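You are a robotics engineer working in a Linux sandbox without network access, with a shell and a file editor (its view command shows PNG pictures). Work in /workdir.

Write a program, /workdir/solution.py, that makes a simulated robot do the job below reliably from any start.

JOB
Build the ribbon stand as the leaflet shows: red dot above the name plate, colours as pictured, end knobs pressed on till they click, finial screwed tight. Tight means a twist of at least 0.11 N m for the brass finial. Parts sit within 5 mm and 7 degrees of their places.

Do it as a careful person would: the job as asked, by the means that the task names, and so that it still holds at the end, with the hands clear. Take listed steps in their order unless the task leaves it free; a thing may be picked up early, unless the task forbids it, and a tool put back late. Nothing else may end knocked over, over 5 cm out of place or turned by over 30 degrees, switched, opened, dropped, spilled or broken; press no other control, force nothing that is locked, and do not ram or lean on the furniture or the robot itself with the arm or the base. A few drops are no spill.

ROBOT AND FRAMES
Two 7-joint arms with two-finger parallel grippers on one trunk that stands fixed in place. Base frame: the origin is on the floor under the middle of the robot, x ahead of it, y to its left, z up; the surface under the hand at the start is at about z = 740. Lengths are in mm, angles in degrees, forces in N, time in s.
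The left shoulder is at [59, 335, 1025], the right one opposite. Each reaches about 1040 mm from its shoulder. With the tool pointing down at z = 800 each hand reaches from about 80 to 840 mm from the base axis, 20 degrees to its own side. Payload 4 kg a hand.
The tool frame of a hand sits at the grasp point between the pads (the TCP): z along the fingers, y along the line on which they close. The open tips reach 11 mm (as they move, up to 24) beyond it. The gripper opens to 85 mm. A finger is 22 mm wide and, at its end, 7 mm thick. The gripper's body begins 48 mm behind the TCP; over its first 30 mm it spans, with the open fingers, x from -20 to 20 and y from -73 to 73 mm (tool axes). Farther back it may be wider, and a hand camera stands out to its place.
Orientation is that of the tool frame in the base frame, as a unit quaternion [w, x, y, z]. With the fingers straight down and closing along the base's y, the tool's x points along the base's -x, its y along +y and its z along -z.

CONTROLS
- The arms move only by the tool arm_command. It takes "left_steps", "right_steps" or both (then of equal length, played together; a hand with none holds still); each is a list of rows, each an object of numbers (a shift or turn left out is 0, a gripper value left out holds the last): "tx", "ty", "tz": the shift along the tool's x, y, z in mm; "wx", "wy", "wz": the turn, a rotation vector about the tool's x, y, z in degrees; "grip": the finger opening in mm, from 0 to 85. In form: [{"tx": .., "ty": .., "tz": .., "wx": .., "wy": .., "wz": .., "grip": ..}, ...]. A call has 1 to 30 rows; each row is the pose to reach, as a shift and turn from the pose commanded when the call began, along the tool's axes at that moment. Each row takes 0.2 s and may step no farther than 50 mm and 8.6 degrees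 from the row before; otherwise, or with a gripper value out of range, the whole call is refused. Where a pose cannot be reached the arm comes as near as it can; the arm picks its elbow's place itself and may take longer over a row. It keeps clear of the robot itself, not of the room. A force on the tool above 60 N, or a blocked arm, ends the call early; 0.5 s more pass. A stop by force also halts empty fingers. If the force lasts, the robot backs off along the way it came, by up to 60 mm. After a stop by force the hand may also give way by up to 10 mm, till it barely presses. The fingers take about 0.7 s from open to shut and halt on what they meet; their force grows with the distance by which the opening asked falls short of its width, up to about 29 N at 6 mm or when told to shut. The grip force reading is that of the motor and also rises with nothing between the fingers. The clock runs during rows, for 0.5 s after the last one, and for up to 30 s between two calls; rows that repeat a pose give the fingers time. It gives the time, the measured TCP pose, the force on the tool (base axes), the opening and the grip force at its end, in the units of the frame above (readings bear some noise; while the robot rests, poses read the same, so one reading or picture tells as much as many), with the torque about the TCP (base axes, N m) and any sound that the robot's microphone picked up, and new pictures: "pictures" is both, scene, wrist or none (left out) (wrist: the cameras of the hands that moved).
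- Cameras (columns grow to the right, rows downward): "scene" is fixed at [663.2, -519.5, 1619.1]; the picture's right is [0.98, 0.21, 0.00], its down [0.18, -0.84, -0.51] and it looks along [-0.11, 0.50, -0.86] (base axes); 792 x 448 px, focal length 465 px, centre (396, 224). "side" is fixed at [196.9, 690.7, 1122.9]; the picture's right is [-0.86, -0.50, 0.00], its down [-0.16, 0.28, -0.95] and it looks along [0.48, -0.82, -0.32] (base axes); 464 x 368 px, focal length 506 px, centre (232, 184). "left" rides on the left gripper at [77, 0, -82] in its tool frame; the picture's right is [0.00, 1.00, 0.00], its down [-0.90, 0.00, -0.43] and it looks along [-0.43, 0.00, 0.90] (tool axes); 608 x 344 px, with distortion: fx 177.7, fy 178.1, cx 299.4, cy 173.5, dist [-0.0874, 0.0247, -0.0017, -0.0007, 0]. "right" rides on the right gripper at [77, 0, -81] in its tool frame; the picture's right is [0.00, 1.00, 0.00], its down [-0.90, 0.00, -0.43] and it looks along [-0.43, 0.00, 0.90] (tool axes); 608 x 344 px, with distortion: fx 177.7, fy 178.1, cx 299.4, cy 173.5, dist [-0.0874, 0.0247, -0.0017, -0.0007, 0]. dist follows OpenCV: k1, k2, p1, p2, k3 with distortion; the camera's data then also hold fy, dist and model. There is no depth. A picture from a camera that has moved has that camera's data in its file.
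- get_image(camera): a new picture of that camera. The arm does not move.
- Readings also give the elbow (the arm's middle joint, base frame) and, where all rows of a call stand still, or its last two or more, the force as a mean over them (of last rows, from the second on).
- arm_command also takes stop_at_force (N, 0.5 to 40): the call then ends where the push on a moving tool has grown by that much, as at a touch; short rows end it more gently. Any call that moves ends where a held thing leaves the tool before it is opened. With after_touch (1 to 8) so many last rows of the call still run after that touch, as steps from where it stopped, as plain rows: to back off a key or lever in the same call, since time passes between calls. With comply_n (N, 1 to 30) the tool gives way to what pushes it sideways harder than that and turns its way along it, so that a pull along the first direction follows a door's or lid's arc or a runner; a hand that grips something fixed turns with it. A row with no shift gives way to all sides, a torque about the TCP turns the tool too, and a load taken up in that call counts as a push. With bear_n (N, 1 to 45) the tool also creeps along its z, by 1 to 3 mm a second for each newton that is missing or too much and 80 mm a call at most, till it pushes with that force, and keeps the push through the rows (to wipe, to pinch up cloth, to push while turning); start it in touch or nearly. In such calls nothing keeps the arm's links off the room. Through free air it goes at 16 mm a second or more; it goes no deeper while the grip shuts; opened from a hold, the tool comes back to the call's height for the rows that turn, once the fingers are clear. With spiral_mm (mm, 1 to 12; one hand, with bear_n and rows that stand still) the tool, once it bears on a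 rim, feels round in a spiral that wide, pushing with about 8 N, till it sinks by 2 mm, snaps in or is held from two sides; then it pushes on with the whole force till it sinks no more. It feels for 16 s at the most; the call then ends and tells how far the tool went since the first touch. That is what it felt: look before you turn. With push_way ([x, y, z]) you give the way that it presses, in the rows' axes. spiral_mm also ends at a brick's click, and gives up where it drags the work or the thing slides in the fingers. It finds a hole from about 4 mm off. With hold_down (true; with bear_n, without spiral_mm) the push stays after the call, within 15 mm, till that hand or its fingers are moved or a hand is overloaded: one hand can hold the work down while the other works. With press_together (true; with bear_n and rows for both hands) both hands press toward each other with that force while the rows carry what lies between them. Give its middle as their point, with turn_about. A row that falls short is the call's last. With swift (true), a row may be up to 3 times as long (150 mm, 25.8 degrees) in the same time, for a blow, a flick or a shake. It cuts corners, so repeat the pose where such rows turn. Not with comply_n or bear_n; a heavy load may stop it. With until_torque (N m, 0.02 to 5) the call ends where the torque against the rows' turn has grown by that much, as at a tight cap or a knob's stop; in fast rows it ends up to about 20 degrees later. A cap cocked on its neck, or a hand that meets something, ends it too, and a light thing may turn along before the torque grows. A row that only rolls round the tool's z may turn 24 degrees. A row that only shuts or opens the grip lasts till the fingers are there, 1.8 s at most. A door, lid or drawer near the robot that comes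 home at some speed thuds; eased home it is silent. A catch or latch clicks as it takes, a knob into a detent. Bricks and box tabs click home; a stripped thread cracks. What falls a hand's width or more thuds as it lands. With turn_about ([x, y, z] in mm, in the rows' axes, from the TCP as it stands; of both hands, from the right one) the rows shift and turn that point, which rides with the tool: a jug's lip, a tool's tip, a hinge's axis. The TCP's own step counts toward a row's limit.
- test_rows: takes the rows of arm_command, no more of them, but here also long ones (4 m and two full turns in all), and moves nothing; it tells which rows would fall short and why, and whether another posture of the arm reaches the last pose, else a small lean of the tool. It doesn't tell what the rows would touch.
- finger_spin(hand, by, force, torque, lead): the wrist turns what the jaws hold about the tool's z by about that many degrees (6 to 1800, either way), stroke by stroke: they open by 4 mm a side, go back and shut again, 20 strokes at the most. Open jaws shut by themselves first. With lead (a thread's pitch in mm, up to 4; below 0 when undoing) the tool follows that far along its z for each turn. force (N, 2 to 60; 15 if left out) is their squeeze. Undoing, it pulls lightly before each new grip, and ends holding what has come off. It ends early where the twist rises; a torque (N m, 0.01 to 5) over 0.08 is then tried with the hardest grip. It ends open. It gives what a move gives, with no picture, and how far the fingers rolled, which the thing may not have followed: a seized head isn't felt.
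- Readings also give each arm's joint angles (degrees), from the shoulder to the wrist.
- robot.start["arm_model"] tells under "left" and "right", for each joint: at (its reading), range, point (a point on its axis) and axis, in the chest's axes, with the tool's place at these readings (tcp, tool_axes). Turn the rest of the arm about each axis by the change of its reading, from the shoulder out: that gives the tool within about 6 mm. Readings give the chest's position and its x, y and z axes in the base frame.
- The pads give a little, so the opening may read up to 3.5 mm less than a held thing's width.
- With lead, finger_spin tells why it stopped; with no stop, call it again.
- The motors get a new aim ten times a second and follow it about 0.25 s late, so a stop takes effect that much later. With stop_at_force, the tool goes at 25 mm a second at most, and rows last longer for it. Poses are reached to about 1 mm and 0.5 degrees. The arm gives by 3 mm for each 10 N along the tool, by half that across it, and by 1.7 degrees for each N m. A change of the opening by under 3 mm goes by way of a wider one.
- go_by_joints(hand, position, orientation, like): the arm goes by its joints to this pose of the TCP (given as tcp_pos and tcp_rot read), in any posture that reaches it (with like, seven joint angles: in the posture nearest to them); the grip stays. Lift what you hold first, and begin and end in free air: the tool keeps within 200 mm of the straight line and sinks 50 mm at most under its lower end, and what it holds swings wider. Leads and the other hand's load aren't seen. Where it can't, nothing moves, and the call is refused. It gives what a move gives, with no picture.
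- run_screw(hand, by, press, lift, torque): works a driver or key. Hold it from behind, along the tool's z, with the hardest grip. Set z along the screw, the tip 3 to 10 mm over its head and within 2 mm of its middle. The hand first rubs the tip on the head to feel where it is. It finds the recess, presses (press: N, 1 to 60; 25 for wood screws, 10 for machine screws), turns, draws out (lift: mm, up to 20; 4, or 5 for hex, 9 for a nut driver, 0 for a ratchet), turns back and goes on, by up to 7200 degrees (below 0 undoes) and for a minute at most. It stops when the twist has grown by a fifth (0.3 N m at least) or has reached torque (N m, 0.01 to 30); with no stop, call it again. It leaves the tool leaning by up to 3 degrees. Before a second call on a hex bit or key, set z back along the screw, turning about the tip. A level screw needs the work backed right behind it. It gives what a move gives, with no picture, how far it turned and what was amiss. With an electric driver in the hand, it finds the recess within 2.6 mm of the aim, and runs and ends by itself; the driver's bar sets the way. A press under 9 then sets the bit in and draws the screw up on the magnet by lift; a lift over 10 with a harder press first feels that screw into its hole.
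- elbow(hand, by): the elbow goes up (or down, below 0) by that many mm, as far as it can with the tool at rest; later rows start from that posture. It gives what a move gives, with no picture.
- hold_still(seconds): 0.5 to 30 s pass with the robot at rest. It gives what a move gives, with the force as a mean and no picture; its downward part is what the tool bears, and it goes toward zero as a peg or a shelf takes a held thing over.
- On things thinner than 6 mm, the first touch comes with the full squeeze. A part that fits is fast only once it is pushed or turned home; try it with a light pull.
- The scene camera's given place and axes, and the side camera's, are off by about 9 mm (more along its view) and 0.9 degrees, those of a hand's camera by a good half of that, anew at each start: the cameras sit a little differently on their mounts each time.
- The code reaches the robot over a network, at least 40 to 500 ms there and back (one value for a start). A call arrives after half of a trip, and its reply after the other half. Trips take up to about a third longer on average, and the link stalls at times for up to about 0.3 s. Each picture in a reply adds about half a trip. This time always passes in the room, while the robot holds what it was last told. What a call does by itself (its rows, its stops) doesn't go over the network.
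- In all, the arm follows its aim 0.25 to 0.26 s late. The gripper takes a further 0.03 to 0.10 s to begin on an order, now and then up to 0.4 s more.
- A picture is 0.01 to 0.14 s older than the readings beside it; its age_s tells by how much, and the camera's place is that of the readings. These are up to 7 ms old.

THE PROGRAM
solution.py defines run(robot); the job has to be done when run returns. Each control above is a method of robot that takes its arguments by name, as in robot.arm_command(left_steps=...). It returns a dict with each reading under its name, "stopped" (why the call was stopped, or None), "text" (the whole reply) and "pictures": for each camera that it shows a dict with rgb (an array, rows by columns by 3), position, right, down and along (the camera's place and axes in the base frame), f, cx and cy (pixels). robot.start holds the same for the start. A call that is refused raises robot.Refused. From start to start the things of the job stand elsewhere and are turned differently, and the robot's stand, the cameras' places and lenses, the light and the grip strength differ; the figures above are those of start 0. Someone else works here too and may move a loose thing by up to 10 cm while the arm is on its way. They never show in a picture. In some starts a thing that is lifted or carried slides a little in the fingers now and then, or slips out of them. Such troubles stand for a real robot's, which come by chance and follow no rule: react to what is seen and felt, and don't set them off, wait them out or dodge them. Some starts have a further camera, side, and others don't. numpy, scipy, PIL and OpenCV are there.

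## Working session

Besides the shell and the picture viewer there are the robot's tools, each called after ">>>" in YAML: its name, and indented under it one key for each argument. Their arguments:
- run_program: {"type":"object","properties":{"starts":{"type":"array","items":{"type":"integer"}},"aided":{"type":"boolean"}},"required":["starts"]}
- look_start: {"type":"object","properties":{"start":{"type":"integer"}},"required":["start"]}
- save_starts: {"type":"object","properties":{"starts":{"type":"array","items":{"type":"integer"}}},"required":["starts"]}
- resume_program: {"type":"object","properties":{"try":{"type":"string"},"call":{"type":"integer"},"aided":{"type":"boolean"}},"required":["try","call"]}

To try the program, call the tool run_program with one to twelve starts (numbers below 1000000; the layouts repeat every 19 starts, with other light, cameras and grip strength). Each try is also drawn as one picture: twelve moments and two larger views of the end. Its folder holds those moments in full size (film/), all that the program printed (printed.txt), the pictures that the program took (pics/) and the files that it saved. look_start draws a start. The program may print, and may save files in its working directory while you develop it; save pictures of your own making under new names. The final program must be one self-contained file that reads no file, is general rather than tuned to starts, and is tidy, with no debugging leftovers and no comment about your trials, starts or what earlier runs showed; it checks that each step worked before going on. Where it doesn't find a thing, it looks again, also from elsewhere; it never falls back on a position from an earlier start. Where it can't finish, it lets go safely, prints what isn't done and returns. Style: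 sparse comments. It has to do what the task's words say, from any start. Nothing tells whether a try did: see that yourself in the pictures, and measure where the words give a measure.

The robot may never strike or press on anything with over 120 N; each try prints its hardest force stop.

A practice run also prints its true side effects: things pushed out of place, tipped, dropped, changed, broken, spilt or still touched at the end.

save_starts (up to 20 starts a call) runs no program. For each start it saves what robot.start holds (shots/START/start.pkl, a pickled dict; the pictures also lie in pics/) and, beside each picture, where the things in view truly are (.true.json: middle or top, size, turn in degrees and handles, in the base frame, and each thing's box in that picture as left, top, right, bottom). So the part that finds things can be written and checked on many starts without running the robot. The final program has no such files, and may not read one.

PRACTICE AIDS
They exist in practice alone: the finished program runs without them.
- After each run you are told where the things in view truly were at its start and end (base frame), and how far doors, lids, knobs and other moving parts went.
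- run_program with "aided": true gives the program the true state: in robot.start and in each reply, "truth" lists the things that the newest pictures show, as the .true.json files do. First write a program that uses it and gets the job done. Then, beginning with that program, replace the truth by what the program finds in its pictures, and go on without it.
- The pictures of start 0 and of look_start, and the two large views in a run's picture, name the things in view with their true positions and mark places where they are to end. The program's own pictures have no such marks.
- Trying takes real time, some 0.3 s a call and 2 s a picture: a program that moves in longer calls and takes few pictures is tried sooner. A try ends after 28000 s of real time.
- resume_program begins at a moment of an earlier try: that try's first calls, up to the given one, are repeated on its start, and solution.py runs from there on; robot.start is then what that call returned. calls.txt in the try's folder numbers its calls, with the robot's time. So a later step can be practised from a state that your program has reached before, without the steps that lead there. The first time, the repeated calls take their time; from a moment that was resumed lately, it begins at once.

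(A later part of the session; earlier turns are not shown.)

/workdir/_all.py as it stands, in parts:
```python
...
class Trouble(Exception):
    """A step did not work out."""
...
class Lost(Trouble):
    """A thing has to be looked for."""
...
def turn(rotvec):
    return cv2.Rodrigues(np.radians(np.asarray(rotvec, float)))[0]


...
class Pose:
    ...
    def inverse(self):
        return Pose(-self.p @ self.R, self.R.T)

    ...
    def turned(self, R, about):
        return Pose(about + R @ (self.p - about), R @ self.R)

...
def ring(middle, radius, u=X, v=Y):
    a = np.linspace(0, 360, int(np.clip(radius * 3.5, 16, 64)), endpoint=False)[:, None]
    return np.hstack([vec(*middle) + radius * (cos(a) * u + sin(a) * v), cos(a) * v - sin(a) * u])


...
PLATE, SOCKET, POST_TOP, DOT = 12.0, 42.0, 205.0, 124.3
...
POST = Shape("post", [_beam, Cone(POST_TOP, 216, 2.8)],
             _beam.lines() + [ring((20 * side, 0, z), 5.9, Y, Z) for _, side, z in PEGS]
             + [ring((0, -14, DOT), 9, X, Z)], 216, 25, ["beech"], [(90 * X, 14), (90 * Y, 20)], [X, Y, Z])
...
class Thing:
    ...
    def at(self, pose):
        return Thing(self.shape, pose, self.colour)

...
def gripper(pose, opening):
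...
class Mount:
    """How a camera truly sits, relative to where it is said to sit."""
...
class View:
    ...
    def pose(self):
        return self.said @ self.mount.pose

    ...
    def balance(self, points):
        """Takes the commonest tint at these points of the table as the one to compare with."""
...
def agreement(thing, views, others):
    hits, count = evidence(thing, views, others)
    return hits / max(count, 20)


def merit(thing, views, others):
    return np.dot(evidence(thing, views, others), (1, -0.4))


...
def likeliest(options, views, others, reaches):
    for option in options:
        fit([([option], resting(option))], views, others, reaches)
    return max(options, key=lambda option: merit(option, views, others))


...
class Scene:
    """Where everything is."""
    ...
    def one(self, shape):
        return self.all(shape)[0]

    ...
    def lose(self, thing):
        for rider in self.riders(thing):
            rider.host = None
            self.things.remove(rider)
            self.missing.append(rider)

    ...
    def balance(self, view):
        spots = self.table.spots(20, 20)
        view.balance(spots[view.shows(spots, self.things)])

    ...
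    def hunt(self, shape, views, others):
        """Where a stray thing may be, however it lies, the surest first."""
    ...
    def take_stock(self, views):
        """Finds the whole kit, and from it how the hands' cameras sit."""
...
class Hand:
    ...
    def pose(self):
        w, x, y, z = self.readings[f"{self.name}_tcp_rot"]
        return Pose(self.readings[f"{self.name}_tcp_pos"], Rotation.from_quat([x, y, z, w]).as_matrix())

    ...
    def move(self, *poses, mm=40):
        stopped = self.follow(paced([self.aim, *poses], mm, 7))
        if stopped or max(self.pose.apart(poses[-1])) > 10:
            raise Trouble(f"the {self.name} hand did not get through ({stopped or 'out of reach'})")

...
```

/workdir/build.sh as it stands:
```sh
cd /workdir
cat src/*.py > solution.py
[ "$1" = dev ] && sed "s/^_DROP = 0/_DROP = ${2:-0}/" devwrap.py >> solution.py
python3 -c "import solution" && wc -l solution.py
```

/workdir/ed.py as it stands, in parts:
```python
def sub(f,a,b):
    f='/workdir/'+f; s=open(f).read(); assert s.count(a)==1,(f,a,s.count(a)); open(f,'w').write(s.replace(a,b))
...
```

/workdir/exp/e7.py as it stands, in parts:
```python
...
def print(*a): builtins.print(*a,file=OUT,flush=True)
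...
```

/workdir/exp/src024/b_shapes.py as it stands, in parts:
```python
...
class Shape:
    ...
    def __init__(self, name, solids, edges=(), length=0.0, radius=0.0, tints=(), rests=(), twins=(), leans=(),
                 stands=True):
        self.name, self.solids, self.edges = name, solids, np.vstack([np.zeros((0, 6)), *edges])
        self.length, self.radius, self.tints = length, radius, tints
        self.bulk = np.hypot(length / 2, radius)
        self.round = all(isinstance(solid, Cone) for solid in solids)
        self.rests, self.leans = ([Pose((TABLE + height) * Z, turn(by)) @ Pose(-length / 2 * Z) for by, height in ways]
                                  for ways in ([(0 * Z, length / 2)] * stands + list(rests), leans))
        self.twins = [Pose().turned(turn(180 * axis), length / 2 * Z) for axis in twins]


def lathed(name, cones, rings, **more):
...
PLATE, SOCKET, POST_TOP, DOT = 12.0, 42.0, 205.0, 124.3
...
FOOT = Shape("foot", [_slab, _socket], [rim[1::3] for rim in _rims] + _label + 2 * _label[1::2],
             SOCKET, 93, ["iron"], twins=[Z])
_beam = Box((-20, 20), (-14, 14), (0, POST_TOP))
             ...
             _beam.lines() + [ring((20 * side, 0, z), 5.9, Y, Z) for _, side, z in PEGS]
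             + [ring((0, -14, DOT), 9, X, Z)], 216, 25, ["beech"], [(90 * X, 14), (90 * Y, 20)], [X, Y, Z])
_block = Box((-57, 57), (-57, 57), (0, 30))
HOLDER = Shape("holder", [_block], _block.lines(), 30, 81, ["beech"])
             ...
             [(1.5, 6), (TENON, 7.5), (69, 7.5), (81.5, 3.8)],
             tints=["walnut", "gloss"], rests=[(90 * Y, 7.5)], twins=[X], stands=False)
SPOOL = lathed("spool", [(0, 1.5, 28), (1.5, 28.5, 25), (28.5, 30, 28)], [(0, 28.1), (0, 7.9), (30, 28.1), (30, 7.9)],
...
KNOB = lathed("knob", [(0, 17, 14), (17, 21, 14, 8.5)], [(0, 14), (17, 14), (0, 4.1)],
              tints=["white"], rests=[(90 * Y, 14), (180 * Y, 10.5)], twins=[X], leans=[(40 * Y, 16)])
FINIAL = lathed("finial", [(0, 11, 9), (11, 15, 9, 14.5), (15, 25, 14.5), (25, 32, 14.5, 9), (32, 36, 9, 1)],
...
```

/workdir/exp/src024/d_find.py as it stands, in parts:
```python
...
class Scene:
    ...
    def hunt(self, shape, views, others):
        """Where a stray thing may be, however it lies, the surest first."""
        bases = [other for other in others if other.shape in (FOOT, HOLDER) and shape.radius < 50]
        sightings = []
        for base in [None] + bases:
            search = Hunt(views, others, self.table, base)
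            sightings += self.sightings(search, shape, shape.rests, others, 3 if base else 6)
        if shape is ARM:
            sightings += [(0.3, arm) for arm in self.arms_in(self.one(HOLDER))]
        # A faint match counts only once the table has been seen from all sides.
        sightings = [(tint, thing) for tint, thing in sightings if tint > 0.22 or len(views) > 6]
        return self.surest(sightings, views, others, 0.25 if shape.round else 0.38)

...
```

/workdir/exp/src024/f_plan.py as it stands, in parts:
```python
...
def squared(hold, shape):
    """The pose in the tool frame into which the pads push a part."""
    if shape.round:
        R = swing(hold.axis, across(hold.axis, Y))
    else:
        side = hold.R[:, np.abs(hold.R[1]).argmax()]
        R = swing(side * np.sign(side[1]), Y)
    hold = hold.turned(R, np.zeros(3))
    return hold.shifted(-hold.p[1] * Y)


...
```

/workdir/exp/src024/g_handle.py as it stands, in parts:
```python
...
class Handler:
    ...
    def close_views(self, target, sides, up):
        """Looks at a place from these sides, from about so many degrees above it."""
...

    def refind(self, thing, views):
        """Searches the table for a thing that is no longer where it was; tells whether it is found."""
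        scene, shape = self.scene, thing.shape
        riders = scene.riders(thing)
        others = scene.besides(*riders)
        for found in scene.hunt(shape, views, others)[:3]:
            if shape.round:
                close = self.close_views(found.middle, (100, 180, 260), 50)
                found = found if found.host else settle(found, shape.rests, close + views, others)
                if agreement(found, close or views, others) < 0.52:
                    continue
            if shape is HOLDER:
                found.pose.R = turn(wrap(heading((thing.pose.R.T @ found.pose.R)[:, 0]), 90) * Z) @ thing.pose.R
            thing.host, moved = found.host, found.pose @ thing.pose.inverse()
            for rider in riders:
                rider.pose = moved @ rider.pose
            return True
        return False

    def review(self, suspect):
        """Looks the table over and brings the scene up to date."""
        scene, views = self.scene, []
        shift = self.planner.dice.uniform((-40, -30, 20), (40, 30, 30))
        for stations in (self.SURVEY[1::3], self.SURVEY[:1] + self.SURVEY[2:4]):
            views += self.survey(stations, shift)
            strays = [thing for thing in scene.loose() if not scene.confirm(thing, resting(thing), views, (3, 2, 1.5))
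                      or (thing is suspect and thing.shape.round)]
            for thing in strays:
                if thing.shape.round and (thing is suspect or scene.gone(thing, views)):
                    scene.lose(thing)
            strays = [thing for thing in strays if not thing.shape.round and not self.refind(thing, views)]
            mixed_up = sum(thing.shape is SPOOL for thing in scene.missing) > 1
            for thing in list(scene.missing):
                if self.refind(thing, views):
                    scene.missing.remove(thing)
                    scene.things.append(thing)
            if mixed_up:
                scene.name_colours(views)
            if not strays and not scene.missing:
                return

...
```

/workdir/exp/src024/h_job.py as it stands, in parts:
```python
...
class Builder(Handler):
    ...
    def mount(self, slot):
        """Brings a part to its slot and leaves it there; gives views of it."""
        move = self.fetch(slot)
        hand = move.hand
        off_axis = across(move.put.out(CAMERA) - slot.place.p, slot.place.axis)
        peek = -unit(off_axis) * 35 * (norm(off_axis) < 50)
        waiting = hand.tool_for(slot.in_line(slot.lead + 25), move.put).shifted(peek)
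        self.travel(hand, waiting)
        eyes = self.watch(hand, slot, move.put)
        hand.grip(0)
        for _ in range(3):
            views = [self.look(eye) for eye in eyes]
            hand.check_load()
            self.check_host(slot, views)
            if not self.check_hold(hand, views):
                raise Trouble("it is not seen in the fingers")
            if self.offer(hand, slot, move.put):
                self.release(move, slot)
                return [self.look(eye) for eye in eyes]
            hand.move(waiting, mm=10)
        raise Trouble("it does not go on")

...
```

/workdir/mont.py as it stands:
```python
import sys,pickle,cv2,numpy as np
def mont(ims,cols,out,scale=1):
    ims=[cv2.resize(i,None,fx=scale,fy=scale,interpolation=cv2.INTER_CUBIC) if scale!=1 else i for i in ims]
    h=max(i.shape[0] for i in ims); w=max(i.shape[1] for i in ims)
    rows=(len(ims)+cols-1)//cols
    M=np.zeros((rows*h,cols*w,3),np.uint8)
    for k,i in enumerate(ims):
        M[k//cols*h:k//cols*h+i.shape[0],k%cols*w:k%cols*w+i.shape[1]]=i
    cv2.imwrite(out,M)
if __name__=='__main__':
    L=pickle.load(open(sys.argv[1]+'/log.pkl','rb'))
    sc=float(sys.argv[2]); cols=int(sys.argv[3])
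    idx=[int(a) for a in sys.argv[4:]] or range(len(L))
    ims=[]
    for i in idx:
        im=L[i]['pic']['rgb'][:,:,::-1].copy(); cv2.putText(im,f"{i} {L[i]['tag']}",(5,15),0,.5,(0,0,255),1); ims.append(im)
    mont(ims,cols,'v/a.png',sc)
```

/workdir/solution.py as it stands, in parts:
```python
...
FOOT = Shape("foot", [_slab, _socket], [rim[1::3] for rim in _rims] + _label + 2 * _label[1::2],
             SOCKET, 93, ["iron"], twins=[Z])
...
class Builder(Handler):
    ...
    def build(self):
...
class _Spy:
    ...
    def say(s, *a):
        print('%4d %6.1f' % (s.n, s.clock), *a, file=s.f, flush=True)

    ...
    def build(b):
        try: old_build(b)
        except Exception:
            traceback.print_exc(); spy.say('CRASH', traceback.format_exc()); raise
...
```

```bash
cd /workdir && sed -n '1,94p' src/c_view.py; grep -n "def look" -A14 src/e_arm.py; ls runs/024_start166/pics/*.png | xargs -n1 basename | tr '\n' ' ' | sed 's/.png//g'; cat $(ls runs/024_start166/pics/*.json | sed -n 20p) | tr -d ' \n'
```

```text
# ---------------------------------------------------------------- seeing

# Tints against the table's: logs of red/green, blue/green and green, then their spreads.
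TINTS = {"table": ((0, 0, 0), (0.09, 0.08, 0.9)), "iron": ((0.22, 0.02, -0.5), (0.09, 0.09, 0.55)),
         "white": ((0.24, 0, 0.65), (0.1, 0.12, 0.5)), "paper": ((0.24, -0.03, 0.55), (0.1, 0.12, 0.7)),
         "beech": ((0.4, -0.29, 0.35), (0.17, 0.2, 0.8)), "walnut": ((0.54, -0.26, 0), (0.2, 0.18, 1.1)),
         "brass": ((0.45, -0.75, 0.1), (0.2, 0.33, 1.0)), "red": ((1.3, 0.15, -1.1), (0.7, 0.3, 1.2)),
         "gold": ((0.47, -0.65, -0.3), (0.2, 0.45, 1.0)), "blue": ((-0.25, 0.55, -0.6), (0.45, 0.35, 1.0)),
         "pink": ((0.6, 0.15, -0.2), (0.22, 0.15, 0.9)), "gloss": ((0.3, -0.04, 0.3), (0.11, 0.12, 0.6))}


def sample(image, pixels):
    flat = np.ascontiguousarray(pixels, np.float32).reshape(-1, 2)
    padded = np.zeros((len(flat) // 512 + 1, 512, 2), np.float32)
    padded.reshape(-1, 2)[:len(flat)] = flat
    values = cv2.remap(image, padded, None, cv2.INTER_LINEAR, borderMode=cv2.BORDER_REPLICATE)
    return values.reshape((-1,) + image.shape[2:])[:len(flat)].reshape(pixels.shape[:-1] + image.shape[2:])


class Mount:
    """How a camera truly sits, relative to where it is said to sit."""

    def __init__(self):
        self.pose, self.lever, self.ground = Pose(), None, None


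class View:
    def __init__(self, picture, mount, blinds=(), tool=None):
        axes = np.array([picture["right"], picture["down"], picture["along"]], float).T
        self.said = Pose(picture["position"], Rotation.from_matrix(axes).as_matrix())
        if tool is not None:
            if mount.lever is None:
                mount.lever = self.said.into(tool.p)
            self.said.p = tool.p - self.said.R @ mount.lever
        self.mount, self.blinds = mount, list(blinds)
        self.focal = vec(picture["f"], picture.get("fy", picture["f"]))
        self.centre = vec(picture["cx"], picture["cy"]) - 0.5
        self.lens = picture.get("dist", np.zeros(5))
        self.rgb = cv2.GaussianBlur(np.asarray(picture["rgb"], np.float32), (0, 0), 0.6)
        self.vivid = 2 * self.rgb - self.rgb.mean(-1, keepdims=True)
        self.size = vec(*self.rgb.shape[1::-1])
        self.tint, self.likenesses = None, {}

    @property
    def pose(self):
        return self.said @ self.mount.pose

    def project(self, points):
        local = self.pose.into(points)
        depth = np.maximum(local[..., 2], 0.2 * norm(local))
        x, y = local[..., 0] / depth, local[..., 1] / depth
        k1, k2, p1, p2, k3 = self.lens
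        r = x * x + y * y
        gain = 1 + r * (k1 + r * (k2 + r * k3))
        bent = np.stack([x * gain + 2 * p1 * x * y + p2 * (r + 2 * x * x),
                         y * gain + 2 * p2 * x * y + p1 * (r + 2 * y * y)], -1)
        return np.where(local[..., 2:] > 5, bent * self.focal + self.centre, -1e3)

    def shows(self, points, others=(), border=4):
        pixels = self.project(points)
        shown = np.all((pixels > border) & (pixels < self.size - 1 - border), -1)
        eye = self.pose.p
        for things, grow in ((self.blinds, 1.5), (others, 0.5)):
            for thing in things:
                shown[shown] = ~thing.hides(eye, points[shown], grow)
        return shown

    def balance(self, points):
        """Takes the commonest tint at these points of the table as the one to compare with."""
        red, green, blue = cv2.split(np.log(self.rgb + 6))
        tint = cv2.merge([red - green, blue - green, green])
        if len(points) > 60 or self.mount.ground is None:
            found = sample(tint, self.project(points))
            ground = np.median(found, 0)
            for _ in range(6):
                off = norm((found - ground)[:, :2])
                ground = np.median(found[off <= np.median(off)], 0)
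            self.mount.ground = ground
        self.tint = tint - self.mount.ground

    def nearness(self, tint, spread):
        return 1 / (1 + norm((self.tint - np.float32(tint)) / np.float32(spread)) ** 4)

    def likeness(self, tints):
        """A picture of how much each pixel looks like one of these tints."""
        for name in set(tints) - set(self.likenesses):
            self.likenesses[name] = self.nearness(*TINTS[name])
        return np.max([self.likenesses[name] for name in tints], 0)

    def edges(self, thing, others=()):
        """A thing's edge points in sight, with their pixels and their normals in the picture."""
        points, tangents = thing.edges(self.pose.p)
        shown = self.shows(points, [other for other in others if other is not thing])
        points, tangents = points[shown], tangents[shown]
192:    def look(self):
193-        picture = self.call("get_image", camera=self.name)["pictures"][self.name]
194-        body = Thing(Shape("wrist", [Cone(-370, -70, 48), Box((30, 97), (-45, 45), (-168, -80))], radius=380),
195-                     self.other.pose)
196-        blinds = [gripper(hand.pose, hand.opening) for hand in (self, self.other)] + [body]
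197-        return View(picture, self.mount, blinds, self.pose)
198-
199-
000_left 000_right 000_scene 000_side 010_left 015_left 018_left 024_left 029_left 038_right 043_right 045_right 051_right 056_right 063_left 074_left 077_left 082_right 086_right 091_left 096_left 098_left 103_left 114_left 128_left 142_left 158_left 167_left 176_left 187_left 190_left 194_right 199_right 204_left 211_left 217_left 220_left 226_left 233_left 239_left 250_left 263_left 276_left 304_left 307_left 334_left 337_left 340_left 343_left 349_right 353_right 357_left 360_left 387_left 391_left 417_left 421_left 425_left 428_left 433_right 437_right 441_left 444_left 471_left 475_left 501_left 505_left 508_left 511_left 516_right 521_right 525_left 528_left 531_left 534_left 537_left 540_left 545_right 549_right 553_left 557_left 560_left 564_right 567_right 572_right {"position":[318.2,252.8,904.8],"right":[0.8784,-0.3078,-0.3657],"down":[0.0769,-0.664,0.7438],"along":[-0.4717,-0.6814,-0.5596],"f":177.7,"cx":299.4,"cy":173.5,"fy":178.1,"dist":[-0.0874,0.0247,-0.0017,-0.0007,0],"model":"radial","age_s":0.096}
```

```bash
cd /workdir && cat > t.py <<'E'
import cv2,numpy as np
d='runs/024_start166/pics/'
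n=['074_left','091_left','096_left','098_left','103_left','114_left','204_left','211_left','217_left','220_left']
ims=[cv2.imread(d+k+'.png') for k in n]
for k,im in zip(n,ims): cv2.putText(im,k,(5,20),0,0.7,(0,0,255),2)
cv2.imwrite('v/a.png',np.vstack([np.hstack(ims[i:i+2]) for i in range(0,10,2)]))
E
python3 t.py
```

```text
(no output)
```

View /workdir/v/a.png

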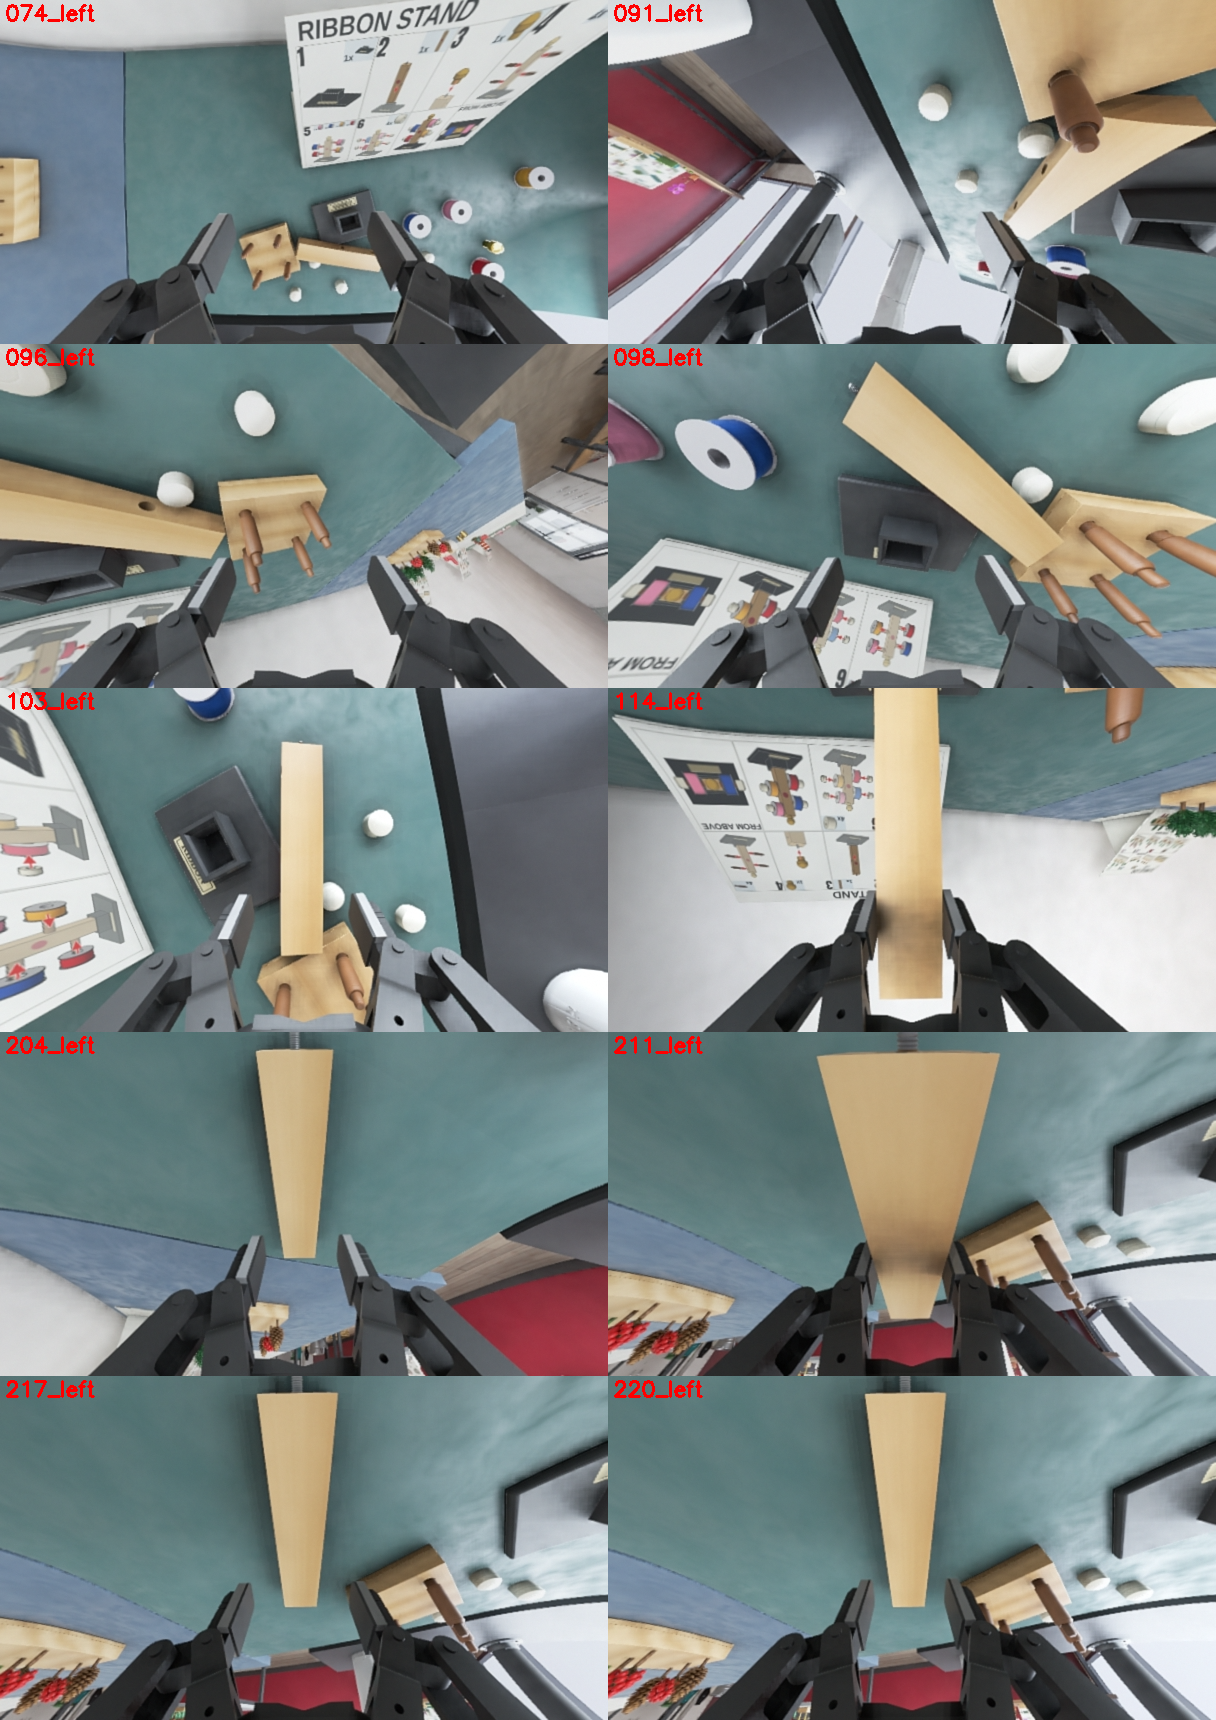

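```bash
cd /workdir && cat > raw.py <<'E'
from dev import *
import json
class Raw:
    def __init__(s,run):
        s.d='/workdir/runs/%s/pics/'%run; s.m={'left':Mount(),'right':Mount()}; s.S=Scene()
        s.names=[f.split('/')[-1][:-4] for f in sorted(glob.glob(s.d+'*.png')) if '/000_' not in f]
        s.S.take_stock([s.view(n) for n in s.names[:10]])
    def view(s,n,opening=85):
        if isinstance(n,int): n=[k for k in s.names if int(k.split('_')[0])==n][0]
        p=json.load(open(s.d+n+'.json')); p['rgb']=cv2.imread(s.d+n+'.png')[:,:,::-1]
        cam=Pose(p['position'],np.array([p['right'],p['down'],p['along']]).T)
        tool=cam@Pose((77,0,-82),np.array([[0,1,0],[-.903,0,-.43],[-.43,0,.903]]).T).inverse()
        v=View(p,s.m[n.split('_')[1]],[gripper(tool,opening)]); s.S.balance(v); v.raw=p['rgb']; v.tool=tool; return v
E
cat > t.py <<'E'
from raw import *
R=Raw('024_start166'); S=R.S; post=S.one(POST); S.lose(post)
V=[R.view(n) for n in (74,77,82,86)]; C=[R.view(n) for n in (91,96,98,103)]
f=S.hunt(POST,V,S.things)[0]; print(f.middle,f.pose.axis,f.pose.R[:,1])
for nm,tw in (('old',POST.twins),('new',[Pose().turned(turn(180*a),POST_TOP/2*Z) for a in (X,Y,Z)])):
  for vs in (V,C+V,C[3:]):
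    T=[f.at(f.pose@t) for t in [Pose()]+tw]; likeliest(T,vs,S.things,(4,3,2,1.5))
    print(nm,len(vs),['%.1f'%merit(t,vs,S.things) for t in T],['%.2f'%agreement(t,vs,S.things) for t in T])
E
python3 t.py; grep -n "_DROP" -B1 -A8 devwrap.py | sed -n 1,60p
```

```text
[363.78  73.53 764.52] [0.2  0.98 0.05] [-0.01 -0.05  1.  ]
old 4 ['127.8', '18.6', '60.6', '96.2'] ['0.59', '0.42', '0.50', '0.52']
old 8 ['284.6', '6.6', '87.4', '211.7'] ['0.61', '0.40', '0.47', '0.54']
old 1 ['51.8', '17.2', '29.6', '39.4'] ['0.80', '0.51', '0.63', '0.65']
new 4 ['127.8', '94.5', '153.6', '96.2'] ['0.59', '0.52', '0.63', '0.52']
new 8 ['284.6', '215.6', '315.7', '211.7'] ['0.61', '0.54', '0.64', '0.54']
new 1 ['51.8', '40.2', '52.6', '39.4'] ['0.80', '0.66', '0.82', '0.65']
5-_run = run
6:_DROP = 0
7-_SH = {'iron foot': 'foot', 'wooden post': 'post', 'spool arm': 'arm', 'ribbon spool': 'spool', 'end knob': 'knob', 'finial': 'finial', 'arm holder': 'holder', 'leaflet': 'leaflet'}
8-np.set_printoptions(precision=1, suppress=True, linewidth=250)
9-
10-
11-class _Spy:
12-    def __init__(s, robot):
13-        s.r, s.start, s.Refused = robot, robot.start, robot.Refused
14-        s.n, s.calls, s.looks, s.truth, s.f = 0, [], [], robot.start.get('truth') or [], open('dev.txt', 'w')
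--
29-            s.n += 1
30:            if name == 'arm_command' and _DROP:
31-                h = 'left' if 'left_steps' in k else 'right'; H = s.b.hands[h == 'right']
32:                if H.load and H.load.shape is not FOOT and 'travel' in [f.function for f in inspect.stack(0)] and s.dice.random() < _DROP * len(k[h + '_steps']) / 40 * (1.6 if H.load.shape in (POST, FINIAL) else 1):
33-                    rows = k[h + '_steps']; cut = s.dice.integers(len(rows)); rows = [dict(r) for r in rows[:min(cut + 2, 26)]]
34-                    rows[max(len(rows) - 2, 0)]['grip'] = min(H.width + 10, 85)
35-                    rows += [dict(rows[-1], grip=min(H.width + 10, 85))] * 2 + [dict(rows[-1], grip=float(H.asked))] * 2
36-                    k[h + '_steps'] = rows; s.say('DEVDROP', H.load)
37-            try: rep = getattr(s.r, name)(**k)
38-            except s.r.Refused as e:
39-                s.say('REFUSED', name, e); raise
40-            s.truth = rep.get('truth') or s.truth
```

```bash
cd /workdir && python3 - <<'E'
from ed import sub
f='src/b_shapes.py'
sub(f,'''        self.length, self.radius, self.tints = length, radius, tints
        self.bulk = np.hypot(length / 2, radius)
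''','''        self.length, self.radius, self.tints, self.twins = length, radius, tints, list(twins)
        self.bulk, self.slim = np.hypot(length / 2, radius), radius < 50
''')
sub(f,'''        self.twins = [Pose().turned(turn(180 * axis), length / 2 * Z) for axis in twins]

''','''

def flips(height, *axes):
    """Half turns after which a shape looks nearly the same."""
    return [Pose().turned(turn(180 * axis), height * Z) for axis in axes]

''')
sub(f,'twins=[Z])','twins=flips(0, Z))')
sub(f,''' + [ring((0, -14, DOT), 9, X, Z)], 216, 25, ["beech"], [(90 * X, 14), (90 * Y, 20)], [X, Y, Z])''',''' + [ring((0, -14, DOT), 9, X, Z)],
             216, 25, ["beech"], [(90 * X, 14), (90 * Y, 20)], flips(POST_TOP / 2, X, Y, Z))''')
sub(f,'twins=[X], stands','twins=flips(41, X), stands')
sub(f,'twins=[X], leans','twins=flips(10.5, X), leans')
sub('src/d_find.py','and shape.radius < 50]','and shape.slim]')
f='src/g_handle.py'
sub(f,'''    def refind(self, thing, views):''','''    def look_round(self, found):
        """Close views of something that may be there, keeping clear of it."""
        self.scene.things.append(found)
        try:
            return self.close_views(found.middle, (100, 180, 260), 50)
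        finally:
            self.scene.things.remove(found)

    def refind(self, thing, views):''')
sub(f,'''            if shape.round:
                close = self.close_views(found.middle, (100, 180, 260), 50)
''','''            if shape.slim:
                close = self.look_round(found)
''')
sub(f,'''others) < 0.52:''','''others) < (0.52 if shape.round else 0.38):''')
sub(f,'''or (thing is suspect and thing.shape.round)]''','''or (thing is suspect and thing.shape.slim)]''')
f='src/h_job.py'
sub(f,'''raise Trouble("it is not seen in the fingers")''','''raise Lost(move.part, "is not seen in the fingers")''')
sub(f,'''raise Trouble("it does not go on")''','''raise Lost(move.part, "does not go on")''')
E
sh build.sh; grep -n "radius < \|radius > " src/*.py; sed -n 1,30p src/b_shapes.py; cat src/f_plan.py
```

```text
1925 solution.py
src/b_shapes.py:10:        self.bulk, self.slim = np.hypot(length / 2, radius), radius < 50
# ---------------------------------------------------------------- the parts

class Shape:
    """Solids for sight and clearance, the edges and tints that show, and the ways to lie."""

    def __init__(self, name, solids, edges=(), length=0.0, radius=0.0, tints=(), rests=(), twins=(), leans=(),
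                 stands=True):
        self.name, self.solids, self.edges = name, solids, np.vstack([np.zeros((0, 6)), *edges])
        self.length, self.radius, self.tints, self.twins = length, radius, tints, list(twins)
        self.bulk, self.slim = np.hypot(length / 2, radius), radius < 50
        self.round = all(isinstance(solid, Cone) for solid in solids)
        self.rests, self.leans = ([Pose((TABLE + height) * Z, turn(by)) @ Pose(-length / 2 * Z) for by, height in ways]
                                  for ways in ([(0 * Z, length / 2)] * stands + list(rests), leans))


def flips(height, *axes):
    """Half turns after which a shape looks nearly the same."""
    return [Pose().turned(turn(180 * axis), height * Z) for axis in axes]


def lathed(name, cones, rings, **more):
    cones = [Cone(*cone) for cone in cones]
    return Shape(name, cones, [ring((0, 0, z), r) for z, r in rings], cones[-1].z1,
                 max(cone.r0 for cone in cones), **more)


# The stand's frame: x along the arms, the name plate and the red dot toward -y.
# As the leaflet shows it: colour, side and the hole's height on the post.
PEGS = (("red", -1, 68.0), ("gold", 1, 104.0), ("blue", -1, 146.0), ("pink", 1, 182.0))
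PLATE, SOCKET, POST_TOP, DOT = 12.0, 42.0, 205.0, 124.3
# ---------------------------------------------------------------- planning

class Grip:
    """A tool pose on a part, which may be turned about the part's axis to any of the sides."""

    def __init__(self, width, tool, sides=None, slack=24):
        self.width, self.tool, self.sides, self.opening = width, tool, sides, min(width + slack, 85)

    def tools(self, pose):
        return [pose @ Pose(R=turn(side * Z)) @ self.tool for side in self.sides or range(0, 360, 15)]


def astride(width, low, tilt, depth=10.4, sides=None):
    """The pads on either side of the axis, tilted from it, with their tips no lower on the part than low."""
    height = low + 11 * abs(sin(tilt)) + depth * cos(tilt)
    return Grip(width, Pose(height * Z, leaning(0, tilt)) @ Pose((depth - tip_reach(width)) * Z), sides)


def pinches(width, heights, depths, sides=None, endwise=False):
    """Close-fitting grips from all around, across the axis or on the two ends."""
    turns = [turn(90 * X), turn(-90 * X)] if endwise else [leaning(0, tilt) for tilt in range(0, 360, 18)]
    return [Grip(width, Pose(height * Z, R) @ Pose((aside, 0, depth - tip_reach(width))), sides, 9)
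            for height in heights for depth in depths for R in turns for aside in ((0, 9, -9) if endwise else [0])]


HOVER = 65.0
FLAT = (-45, -60, -75, -90, 75, 60)
GRIPS = {
    FOOT: [astride(width, 15.5, tilt, sides=sides) for tilt in (0, 20, -20, 40, -40)
           for width, sides in ((43, (0, 180)), (55, (90, 270)))],
    POST: [astride(width, 160 - abs(tilt) / 2, tilt, 10.4 if abs(tilt) < 45 else 5, sides)
           for tilt in (0, 20, -20, 35, -35, -50, -65, 65) for width, sides in ((28, (0, 180)), (40, (90, 270)))],
    FINIAL: [astride(29, 7, tilt) for tilt in (0, 15, 30, -30, 45)] + [astride(29, 9, tilt, 6) for tilt in FLAT],
    ARM: [astride(15, 36, tilt) for tilt in (30, 40, 20, 50, -30, 60, -45, -60)]
    + [astride(15, 39, tilt, (5.8 - 11 * cos(tilt)) / abs(sin(tilt))) for tilt in FLAT],
    SPOOL: [astride(56, 3, tilt) for tilt in (30, 40, 20, 50, -30, 0, -15, *FLAT)],
    KNOB: [astride(28, 2, tilt) for tilt in (30, 40, 20, 50, -30, 0, -15)] + [astride(28, 1, tilt, 6) for tilt in FLAT]
    + [astride(28, 7, tilt, 5) for tilt in (-135, -150, 180)],
}
PINCHES = {
    POST: pinches(28, (100, 60, 145), [6], (0, 180)) + pinches(40, (100, 60, 145), [6], (90, 270)),
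    FINIAL: pinches(29, [20], [5]),
    ARM: pinches(15, (40, 55, 70), (4.5, 0)) + pinches(12, (6, 17), (4.5, 0))
    + pinches(82, [41], (4.5, 2), endwise=True),
    SPOOL: pinches(56, [15], (9, 3)) + pinches(30, [15], (3, -12), endwise=True),
    KNOB: pinches(28, [9], (5, 0)) + pinches(21, [10.5], (7, -1), endwise=True),
}


class Move:
    """One hand's way to take a part from where it is, first along out, to a goal."""

    def __init__(self, hand, grip, part, start, pick, put=None, goal=None, out=Z):
        self.hand, self.grip, self.part, self.start = hand, grip, part, start
        self.pick, self.put, self.goal, self.out = pick, put, goal, out


def squared(hold, shape):
    """The pose in the tool frame into which the pads push a part."""
    if shape.round:
        R = swing(hold.axis, across(hold.axis, Y))
    else:
        side = hold.R[:, np.abs(hold.R[1]).argmax()]
        R = swing(side * np.sign(side[1]), Y)
    hold = hold.turned(R, np.zeros(3))
    return hold.shifted(-hold.p[1] * Y)


class Planner:
    def __init__(self, scene, hands):
        self.scene, self.hands, self.dice = scene, hands, np.random.default_rng(0)

    def cost(self, hand, poses, opening, ignoring=()):
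        """Low where a hand takes these poses with ease and with room to spare, infinite where it cannot."""
        strain = 0
        for pose in poses:
            strain = max(strain, hand.strain(pose))
            if strain > 1:
                return np.inf
        balls = np.vstack([hand.balls(pose, opening) for pose in poses])
        if (balls[:, 2] - balls[:, 3]).min() < TABLE + 1:
            return np.inf
        bay = np.minimum(balls[:, :3] - hand.other.station(*PARK).p - 80 * Z, (np.inf, np.inf, 0))
        gap = min(self.scene.clearance(balls, ignoring).min(), (norm(bay) - balls[:, 3]).min() - 115)
        return np.inf if gap < 1.5 else strain ** 4 + 3 * max(1 - gap / 25, 0) ** 2

    def visit_costs(self, hand, grip, part, pose, way, hosts=()):
        """The cost of each tool pose of a grip, reached against the way out."""
        costs = []
        for tool in grip.tools(pose):
            cost = self.cost(hand, [tool.shifted(d * way) for d in (0, 25, HOVER)], grip.opening, (part, *hosts))
            if way[2] < 0.5:
                cost += 2 + 4 * tool.axis[2]
            if part.shape is FOOT:
                cost += max(hand.lever(tool) - HEAVY_REACH, 0) / 6
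            costs.append(cost)
        return np.array(costs)

    def carry(self, part, start, goal, way=Z, hosts=()):
        """The best move of a part from a start to a goal that is left along the way, or None."""
        starts = [start]
        if part.shape is SPOOL and abs(start.axis[2]) < 0.9 and start is not goal:
            starts.append(start.turned(turn(180 * start.R[:, 0]), part.at(start).middle))
        best, least = None, np.inf
        for rank, grip in enumerate(GRIPS[part.shape]):
            for hand, pose in itertools.product([hand for hand in self.hands if hand.side * way[1] > -0.5], starts):
                puts = self.visit_costs(hand, grip, part, goal, way, hosts)
                if puts.min() == np.inf:
                    continue
                picks = puts if start is goal else self.visit_costs(hand, grip, part, pose, Z)
                i, j = [(picks + puts).argmin()] * 2 if grip.sides else (picks.argmin(), puts.argmin())
                if picks[i] + puts[j] + 0.5 * rank < least:
                    least = picks[i] + puts[j] + 0.5 * rank
                    best = Move(hand, grip, part, pose, grip.tools(pose)[i], grip.tools(goal)[j], goal)
            if least < 3.5 + 0.7 * rank:
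                break
        return best

    def extraction(self, part):
        """A move that only gets a part out of a tight place, or None."""
        best, least = None, np.inf
        snug = min(self.scene.clearance(part.balls, [part]).min(), 0) - 0.5
        holds = [(grip, tool) for grip in PINCHES[part.shape] for tool in grip.tools(part.pose)
                 if tool.axis[2] < -0.3 and abs(tool.R[2, 1]) < 0.55 and self.bites(part, tool, grip.width)]
        for (grip, tool), hand in itertools.product(holds, self.hands):
            awkward = norm(across(part.middle - tool.p, tool.axis)) / 60 + 2 * abs(tool.R[2, 1]) + tool.axis[2] \
                + (grip.width - grip.opening) / 2
            if awkward + self.cost(hand, [tool], grip.opening, [part]) >= least:
                continue
            for out in (Z, unit(Z - tool.axis), -tool.axis, unit(across(-tool.axis, Z) + 0.25 * Z)):
                shifts = [d * out for d in (0, 8, 20, 40, HOVER)]
                cost = awkward + self.cost(hand, [tool.shifted(shift) for shift in shifts], grip.opening, [part])
                swept = np.vstack([part.at(part.pose.shifted(shift)).balls for shift in shifts])
                if cost < least and self.scene.clearance(swept, [part]).min() > snug:
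                    best, least = Move(hand, grip, part, part.pose, tool, out=out), cost
        return best

    @staticmethod
    def bites(part, tool, width):
        """Whether the pads would meet the part well within their rims."""
        gaps = [part.distance(tool.out(grid(np.linspace(-half, half, 12), [width / 2], tip_reach(width) - backs))).min()
                for half, backs in ((7, np.arange(4, 22, 1.5)), (12, np.arange(-1, 38, 1.5)))]
        return np.abs(gaps).max() < 0.1

    def put_tool(self, hand, goal):
        """The best tool pose in which to set the held part down at a goal, or None."""
        tools = [goal @ Pose(R=turn(roll * Z)) @ hand.hold.inverse()
                 for roll in (range(0, 360, 15) if hand.load.shape.round else [0])]
        costs = [self.cost(hand, [tool.shifted(2 * Z), tool.shifted(HOVER * Z)], min(hand.width + 24, 85), [hand.load])
                 for tool in tools]
        return tools[np.argmin(costs)] if min(costs) < np.inf else None

    def free_spots(self, part, near):
        """Places on the table with room for a part, well apart, the handiest first."""
        spots = self.scene.table.spots(20, 70)
        radius = np.clip(45, part.shape.radius, part.shape.bulk)
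        gaps = self.scene.clearance(np.c_[spots + 8 * Z, np.full(len(spots), radius)], [part])
        rating = norm(spots[:, :2] - near[:2]) - 3 * gaps
        chosen = []
        for k in np.argsort(rating):
            if gaps[k] > 20 and all(norm(spots[k] - spot) > 55 for spot in chosen):
                chosen.append(spots[k])
                if len(chosen) == 6:
                    break
        return [spot * (1, 1, 0) for spot in chosen]

    def stopovers(self, part, near):
        """Poses in which to set a part down: upright for choice, else lying."""
        spots, shape, poses = self.free_spots(part, near), part.shape, []
        for rest in shape.rests:
            if abs(rest.axis[2]) > 0.9:
                poses += [Pose(spot, turn(yaw * Z)) @ rest for spot in spots
                          for yaw in ([0] if shape.round else range(0, 360, 90))]
            else:
                poses += [Pose(spot, turn(yaw * Z)) @ rest @ Pose(R=turn(roll * Z)) for spot in spots[:3]
                          for yaw in (115, -115, 180, 50, -50) for roll in ([0] if shape.round else (0, 180))]
        return [pose for pose in poses if self.scene.clearance(part.at(pose).balls, [part]).min() > 10
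                and self.scene.table.inside(part.at(pose).balls[:, :3]).min() > 20]

    def relay(self, part, goal, hosts):
        """A move to a place on the table from which the part can go to its goal, or at least nearer to it."""
        fallback = None
        for pose in self.stopovers(part, vec(450, 0, 0) + 100 * goal.axis):
            move = self.carry(part, part.pose, pose)
            if move and self.carry(part, pose, goal, goal.axis, hosts):
                return move
            fallback = fallback or move
        return fallback

    def site(self):
        """Where the foot should stand so that each hand has one side of the post before it."""
        foot = self.scene.one(FOOT)
        yaw, steps = np.copysign(90, heading(foot.pose.R[:, 0])), np.arange(-120, 121, 20)
        options = [(-60, foot.pose)] + [(0, Pose(foot.pose.p + shift, turn((yaw + more) * Z)))
                                        for shift in grid(steps, steps, [0]) for more in (0, -12, 12)]
        rated = []
        for rating, pose in options:
            balls, skew = foot.at(pose).balls, abs(wrap(heading(pose.R[:, 0]) - 90, 180))
            gap = self.scene.clearance(balls, [foot]).min()
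            covers = any(foot.at(pose).distance(other.pose.p + Z) < 0 for other in self.scene.besides(foot))
            if gap > 10 and skew < 16 and not covers and self.scene.table.inside(balls[:, :3]).min() > 30:
                off = norm(np.maximum(np.abs(pose.p[:2] - (540, 20)) - 50, 0))
                rated.append((rating + 0.3 * norm(pose.p - foot.pose.p) + off + 2 * skew - 2 * min(gap, 40), pose))
        return [pose for _, pose in sorted(rated, key=lambda option: option[0])[:8]]

    def vantage(self, hand, target, ways, busy=None):
        """A pose from which a hand's camera sees the target from one of these offsets, or None."""
        busy = hand.other.balls() if busy is None else busy
        best, least = None, np.inf
        for rank, way in enumerate(ways):
            for sight in ((-0.2, 0, 1), (-0.25, 0.65, 0.9), (-0.25, -0.65, 0.9)):
                facing = swing(unit(vec(*sight)), -unit(way))
                for roll in range(0, 360, 20):
                    R = turn(roll * unit(way)) @ facing
                    pose = Pose(target + way - R @ CAMERA, R)
                    cost = self.cost(hand, [pose], 85) + 1 + R[2, 2] + 0.2 * rank if R[2, 2] < -0.4 else np.inf
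                    uncrossed = hand.side * (pose.out(WRIST) - hand.other.pose.out(WRIST))[1] > 0
                    if cost < least and uncrossed and self.gaps(hand, pose, busy, 85).min() > 28:
                        best, least = pose, cost
            if least < 0.7 + 0.3 * rank:
                break
        return best

    def gaps(self, hand, pose, busy, opening=None):
        """The room round each ball of a hand and its load."""
        balls = hand.balls(pose, opening)
        if hand.load:
            balls = np.vstack([balls, hand.load.at(pose @ hand.hold).balls])
        apart = np.minimum((norm(balls[:, None, :3] - busy[:, :3]) - busy[:, 3]).min(1) - 15, balls[:, 2] - TABLE)
        return np.minimum(self.scene.clearance(balls, [hand.load]), apart - balls[:, 3])

    def route(self, hand, goal, room):
        """A short path to the goal that keeps so far from everything and well above the table, or None."""
        busy = hand.other.balls()
        ends = [(pose, self.gaps(hand, pose, busy) - 3) for pose in (hand.aim, goal)]

        def clear(stance):
            pose = hand.pose_of(stance)
            floor = min(TABLE + 160, *(end.p[2] - 10 + max(norm((pose.p - end.p)[:2]) - 100, 0) for end, _ in ends))
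            needed = np.min([gaps + 0.08 * norm(pose.p - end.p) for end, gaps in ends], 0)
            return pose.p[2] > floor and hand.strain(pose) < 1.08 \
                and np.all(self.gaps(hand, pose, busy) > np.minimum(needed, room))

        nodes = [hand.stance(end.shifted(up * Z - back * across(end.axis, Z)))
                 for up in (0, 50, 110, 180) for back in (0, 50, 100) for end, _ in ends]
        nodes += [nodes[0] + self.dice.random(6) * (nodes[1] - nodes[0])
                  + self.dice.normal((-30, 0, 130, 0, 0, 0), 80 / STRIDE) for _ in range(100)]
        nodes = np.array(nodes[:2] + list(filter(clear, nodes[2:])))
        lengths = norm((nodes[:, None] - nodes) * STRIDE) + 40

        @functools.lru_cache(None)
        def leg(i, j):
            stances = np.linspace(nodes[i], nodes[j], int(lengths[i, j] / 20))[1:]
            return all(map(clear, [*stances[3::4], *stances])) and list(map(hand.pose_of, stances))

        for _ in range(600):
            onward, at, path = csgraph.dijkstra(lengths, indices=1, return_predecessors=True)[1], 0, []
            if onward[0] < 0:
                break
            while at != 1 and leg(at, onward[at]):
                path, at = path + leg(at, onward[at]), onward[at]
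            if at == 1:
                return path
            lengths[at, onward[at]] = lengths[onward[at], at] = 0
        return None
```

```bash
cd /workdir && sed -n 11,28p devwrap.py | cut -c1-220; sed -n '/^def run/,$p' devwrap.py | cut -c1-220
```

```text
class _Spy:
    def __init__(s, robot):
        s.r, s.start, s.Refused = robot, robot.start, robot.Refused
        s.n, s.calls, s.looks, s.truth, s.f = 0, [], [], robot.start.get('truth') or [], open('dev.txt', 'w')
        s.clock, s.b, s.known = 0, None, {}
        s.dice = np.random.default_rng(int(robot.start['left_tcp_pos'][0] * 10))

    def say(s, *a):
        print('%4d %6.1f' % (s.n, s.clock), *a, file=s.f, flush=True)

    def true(s, thing):
        L = [t for t in s.truth if any(k in t['name'] and v == thing.shape.name for k, v in _SH.items())]
        if not L: return ''
        t = min(L, key=lambda t: norm(vec(*t['centre']) - thing.middle))
        return 'ERR %s yaw %s/%.1f tilt %s/%.1f' % (thing.middle - t['centre'], t['yaw'], heading(thing.pose.R[:, 0]), t['tilt'], angle(thing.pose.axis, Z))

    def __getattr__(s, name):
        def call(**k):
def run(robot):
    spy = _Spy(robot)

    def hook(cls, name, before=None, after=None):
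        old = getattr(cls, name)
        def w(self, *a, **k):
            memo = before(self, *a, **k) if before else None
            r = old(self, *a, **k)
            if after: after(self, r, memo, *a, **k)
            return r
        setattr(cls, name, w)

    def snap(b, r, memo, hand):
        T = b.scene.things
        spy.looks.append(dict(n=spy.n, call=len(spy.calls) - 1, hand=hand.name, truth=spy.truth,
                              readings={a: v for a, v in hand.readings.items() if a not in ('pictures', 'truth', 'arm_model', 'text')},
                              things=[(t.shape.name, t.pose.p, t.pose.R, t.colour) for t in T],
                              table=(b.scene.table.pose.p, b.scene.table.half, heading(b.scene.table.pose.R[:, 0])),
                              hosts=[T.index(t.host) if t.host else None for t in T], fast=[s.fast for s in b.slots], missing=[(t.shape.name, t.pose.p, t.pose.R, t.colour) for t in b.scene.missing], slots=[T.index(s.part
                              hands=[(T.index(h.load) if h.load else None, h.mount.pose.p, h.mount.pose.R, h.mount.lever) for h in b.hands]))
    hook(Builder, '__init__', after=lambda b, *a: setattr(spy, 'b', b))
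    hook(Builder, 'look', after=snap)
    hook(Builder, 'do', lambda b, slot: spy.say('=====', slot.name))
    hook(Builder, 'pick_up', lambda b, m: spy.say('PICK', m.part, m.hand.name, 'grip', GRIPS[m.part.shape].index(m.grip) if m.grip in GRIPS[m.part.shape] else 'PINCH w%d out %s tool %s' % (m.grip.width, m.out, m.pick.axi
    hook(Scene, 'confirm', lambda S, t, *a, **k: t.pose,
         lambda S, r, old, t, free, views, *a, **k: (not r or len(views) < 4) and spy.say('confirm', t, r, 'agree %.2f/%d' % (agreement(t, views, S.things), evidence(t, views, S.things)[1]), 'moved %.1f %.1f' % old.apart
    hook(Builder, 'check_seat', after=lambda b, r, m, slot, views, *a: spy.say('seat', slot.name, r, 'agree %.2f/%d' % (agreement(slot.part, views, b.scene.things), evidence(slot.part, views, b.scene.things)[1]), 'out %.
    hook(Builder, 'refind', after=lambda b, r, m, t, views: spy.say('REFIND', t, r, t.middle, t.pose.axis, spy.true(t)))
    hook(Builder, 'press_again', lambda b, slot: spy.say('AGAIN', slot.name))
    hook(Builder, 'check_hold', lambda b, hand, views: hand.load.pose,
         lambda b, r, old, hand, views: spy.say('hold', hand.load, 'agree %.2f/%d' % (agreement(hand.load, views, b.scene.things), evidence(hand.load, views, b.scene.things)[1]), 'moved %.1f %.1f' % old.apart(hand.load.p
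    old_build = Builder.build
    def build(b):
        try: old_build(b)
        except Exception:
            traceback.print_exc(); spy.say('CRASH', traceback.format_exc()); raise
    Builder.build = build
    old_init = Trouble.__init__
    def init(self, *a):
        old_init(self, *a); spy.say('TROUBLE', *a)
    Trouble.__init__ = init
    try:
        _run(spy)
    except Exception:
        traceback.print_exc(); spy.say(traceback.format_exc())
    finally:
        print('calls %d clock %.0f cpu %.0f' % (spy.n, spy.clock, time.process_time()))
        pickle.dump((spy.calls, spy.looks), open('log.pkl', 'wb'))
```

```bash
cd /workdir && cat > postbuild.sh <<'E'
cd /workdir
sh build.sh dev 1.0
python3 - <<'P'
s=open('solution.py').read()
s=s.replace("H.load.shape is not FOOT and","H.load.shape is POST and s.known.setdefault('drops',0)<2 and")
s=s.replace("s.say('DEVDROP', H.load)","s.say('DEVDROP', H.load); s.known['drops']+=1")
s=s.replace("        try: old_build(b)","        b.slots=b.slots[:3]; b.inspect=lambda: setattr(b,'inspected',True)\n        try: old_build(b)")
open('solution.py','w').write(s)
P
python3 -c "import solution"
E
sh postbuild.sh; python3 mock.py 0 5 | cut -c1-200
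```

```text
2034 solution.py
5 OK cpu 14 sim 966 calls 374 pics 89 Lfo0 v(487,16,-90) Rpo0 Lfi0 Rar0 Lar0 Rar0 Lar0 Lsp0 Rsp0 Lsp0 Rsp0 Lkn0 Rkn0 Lkn0 Rkn0
```

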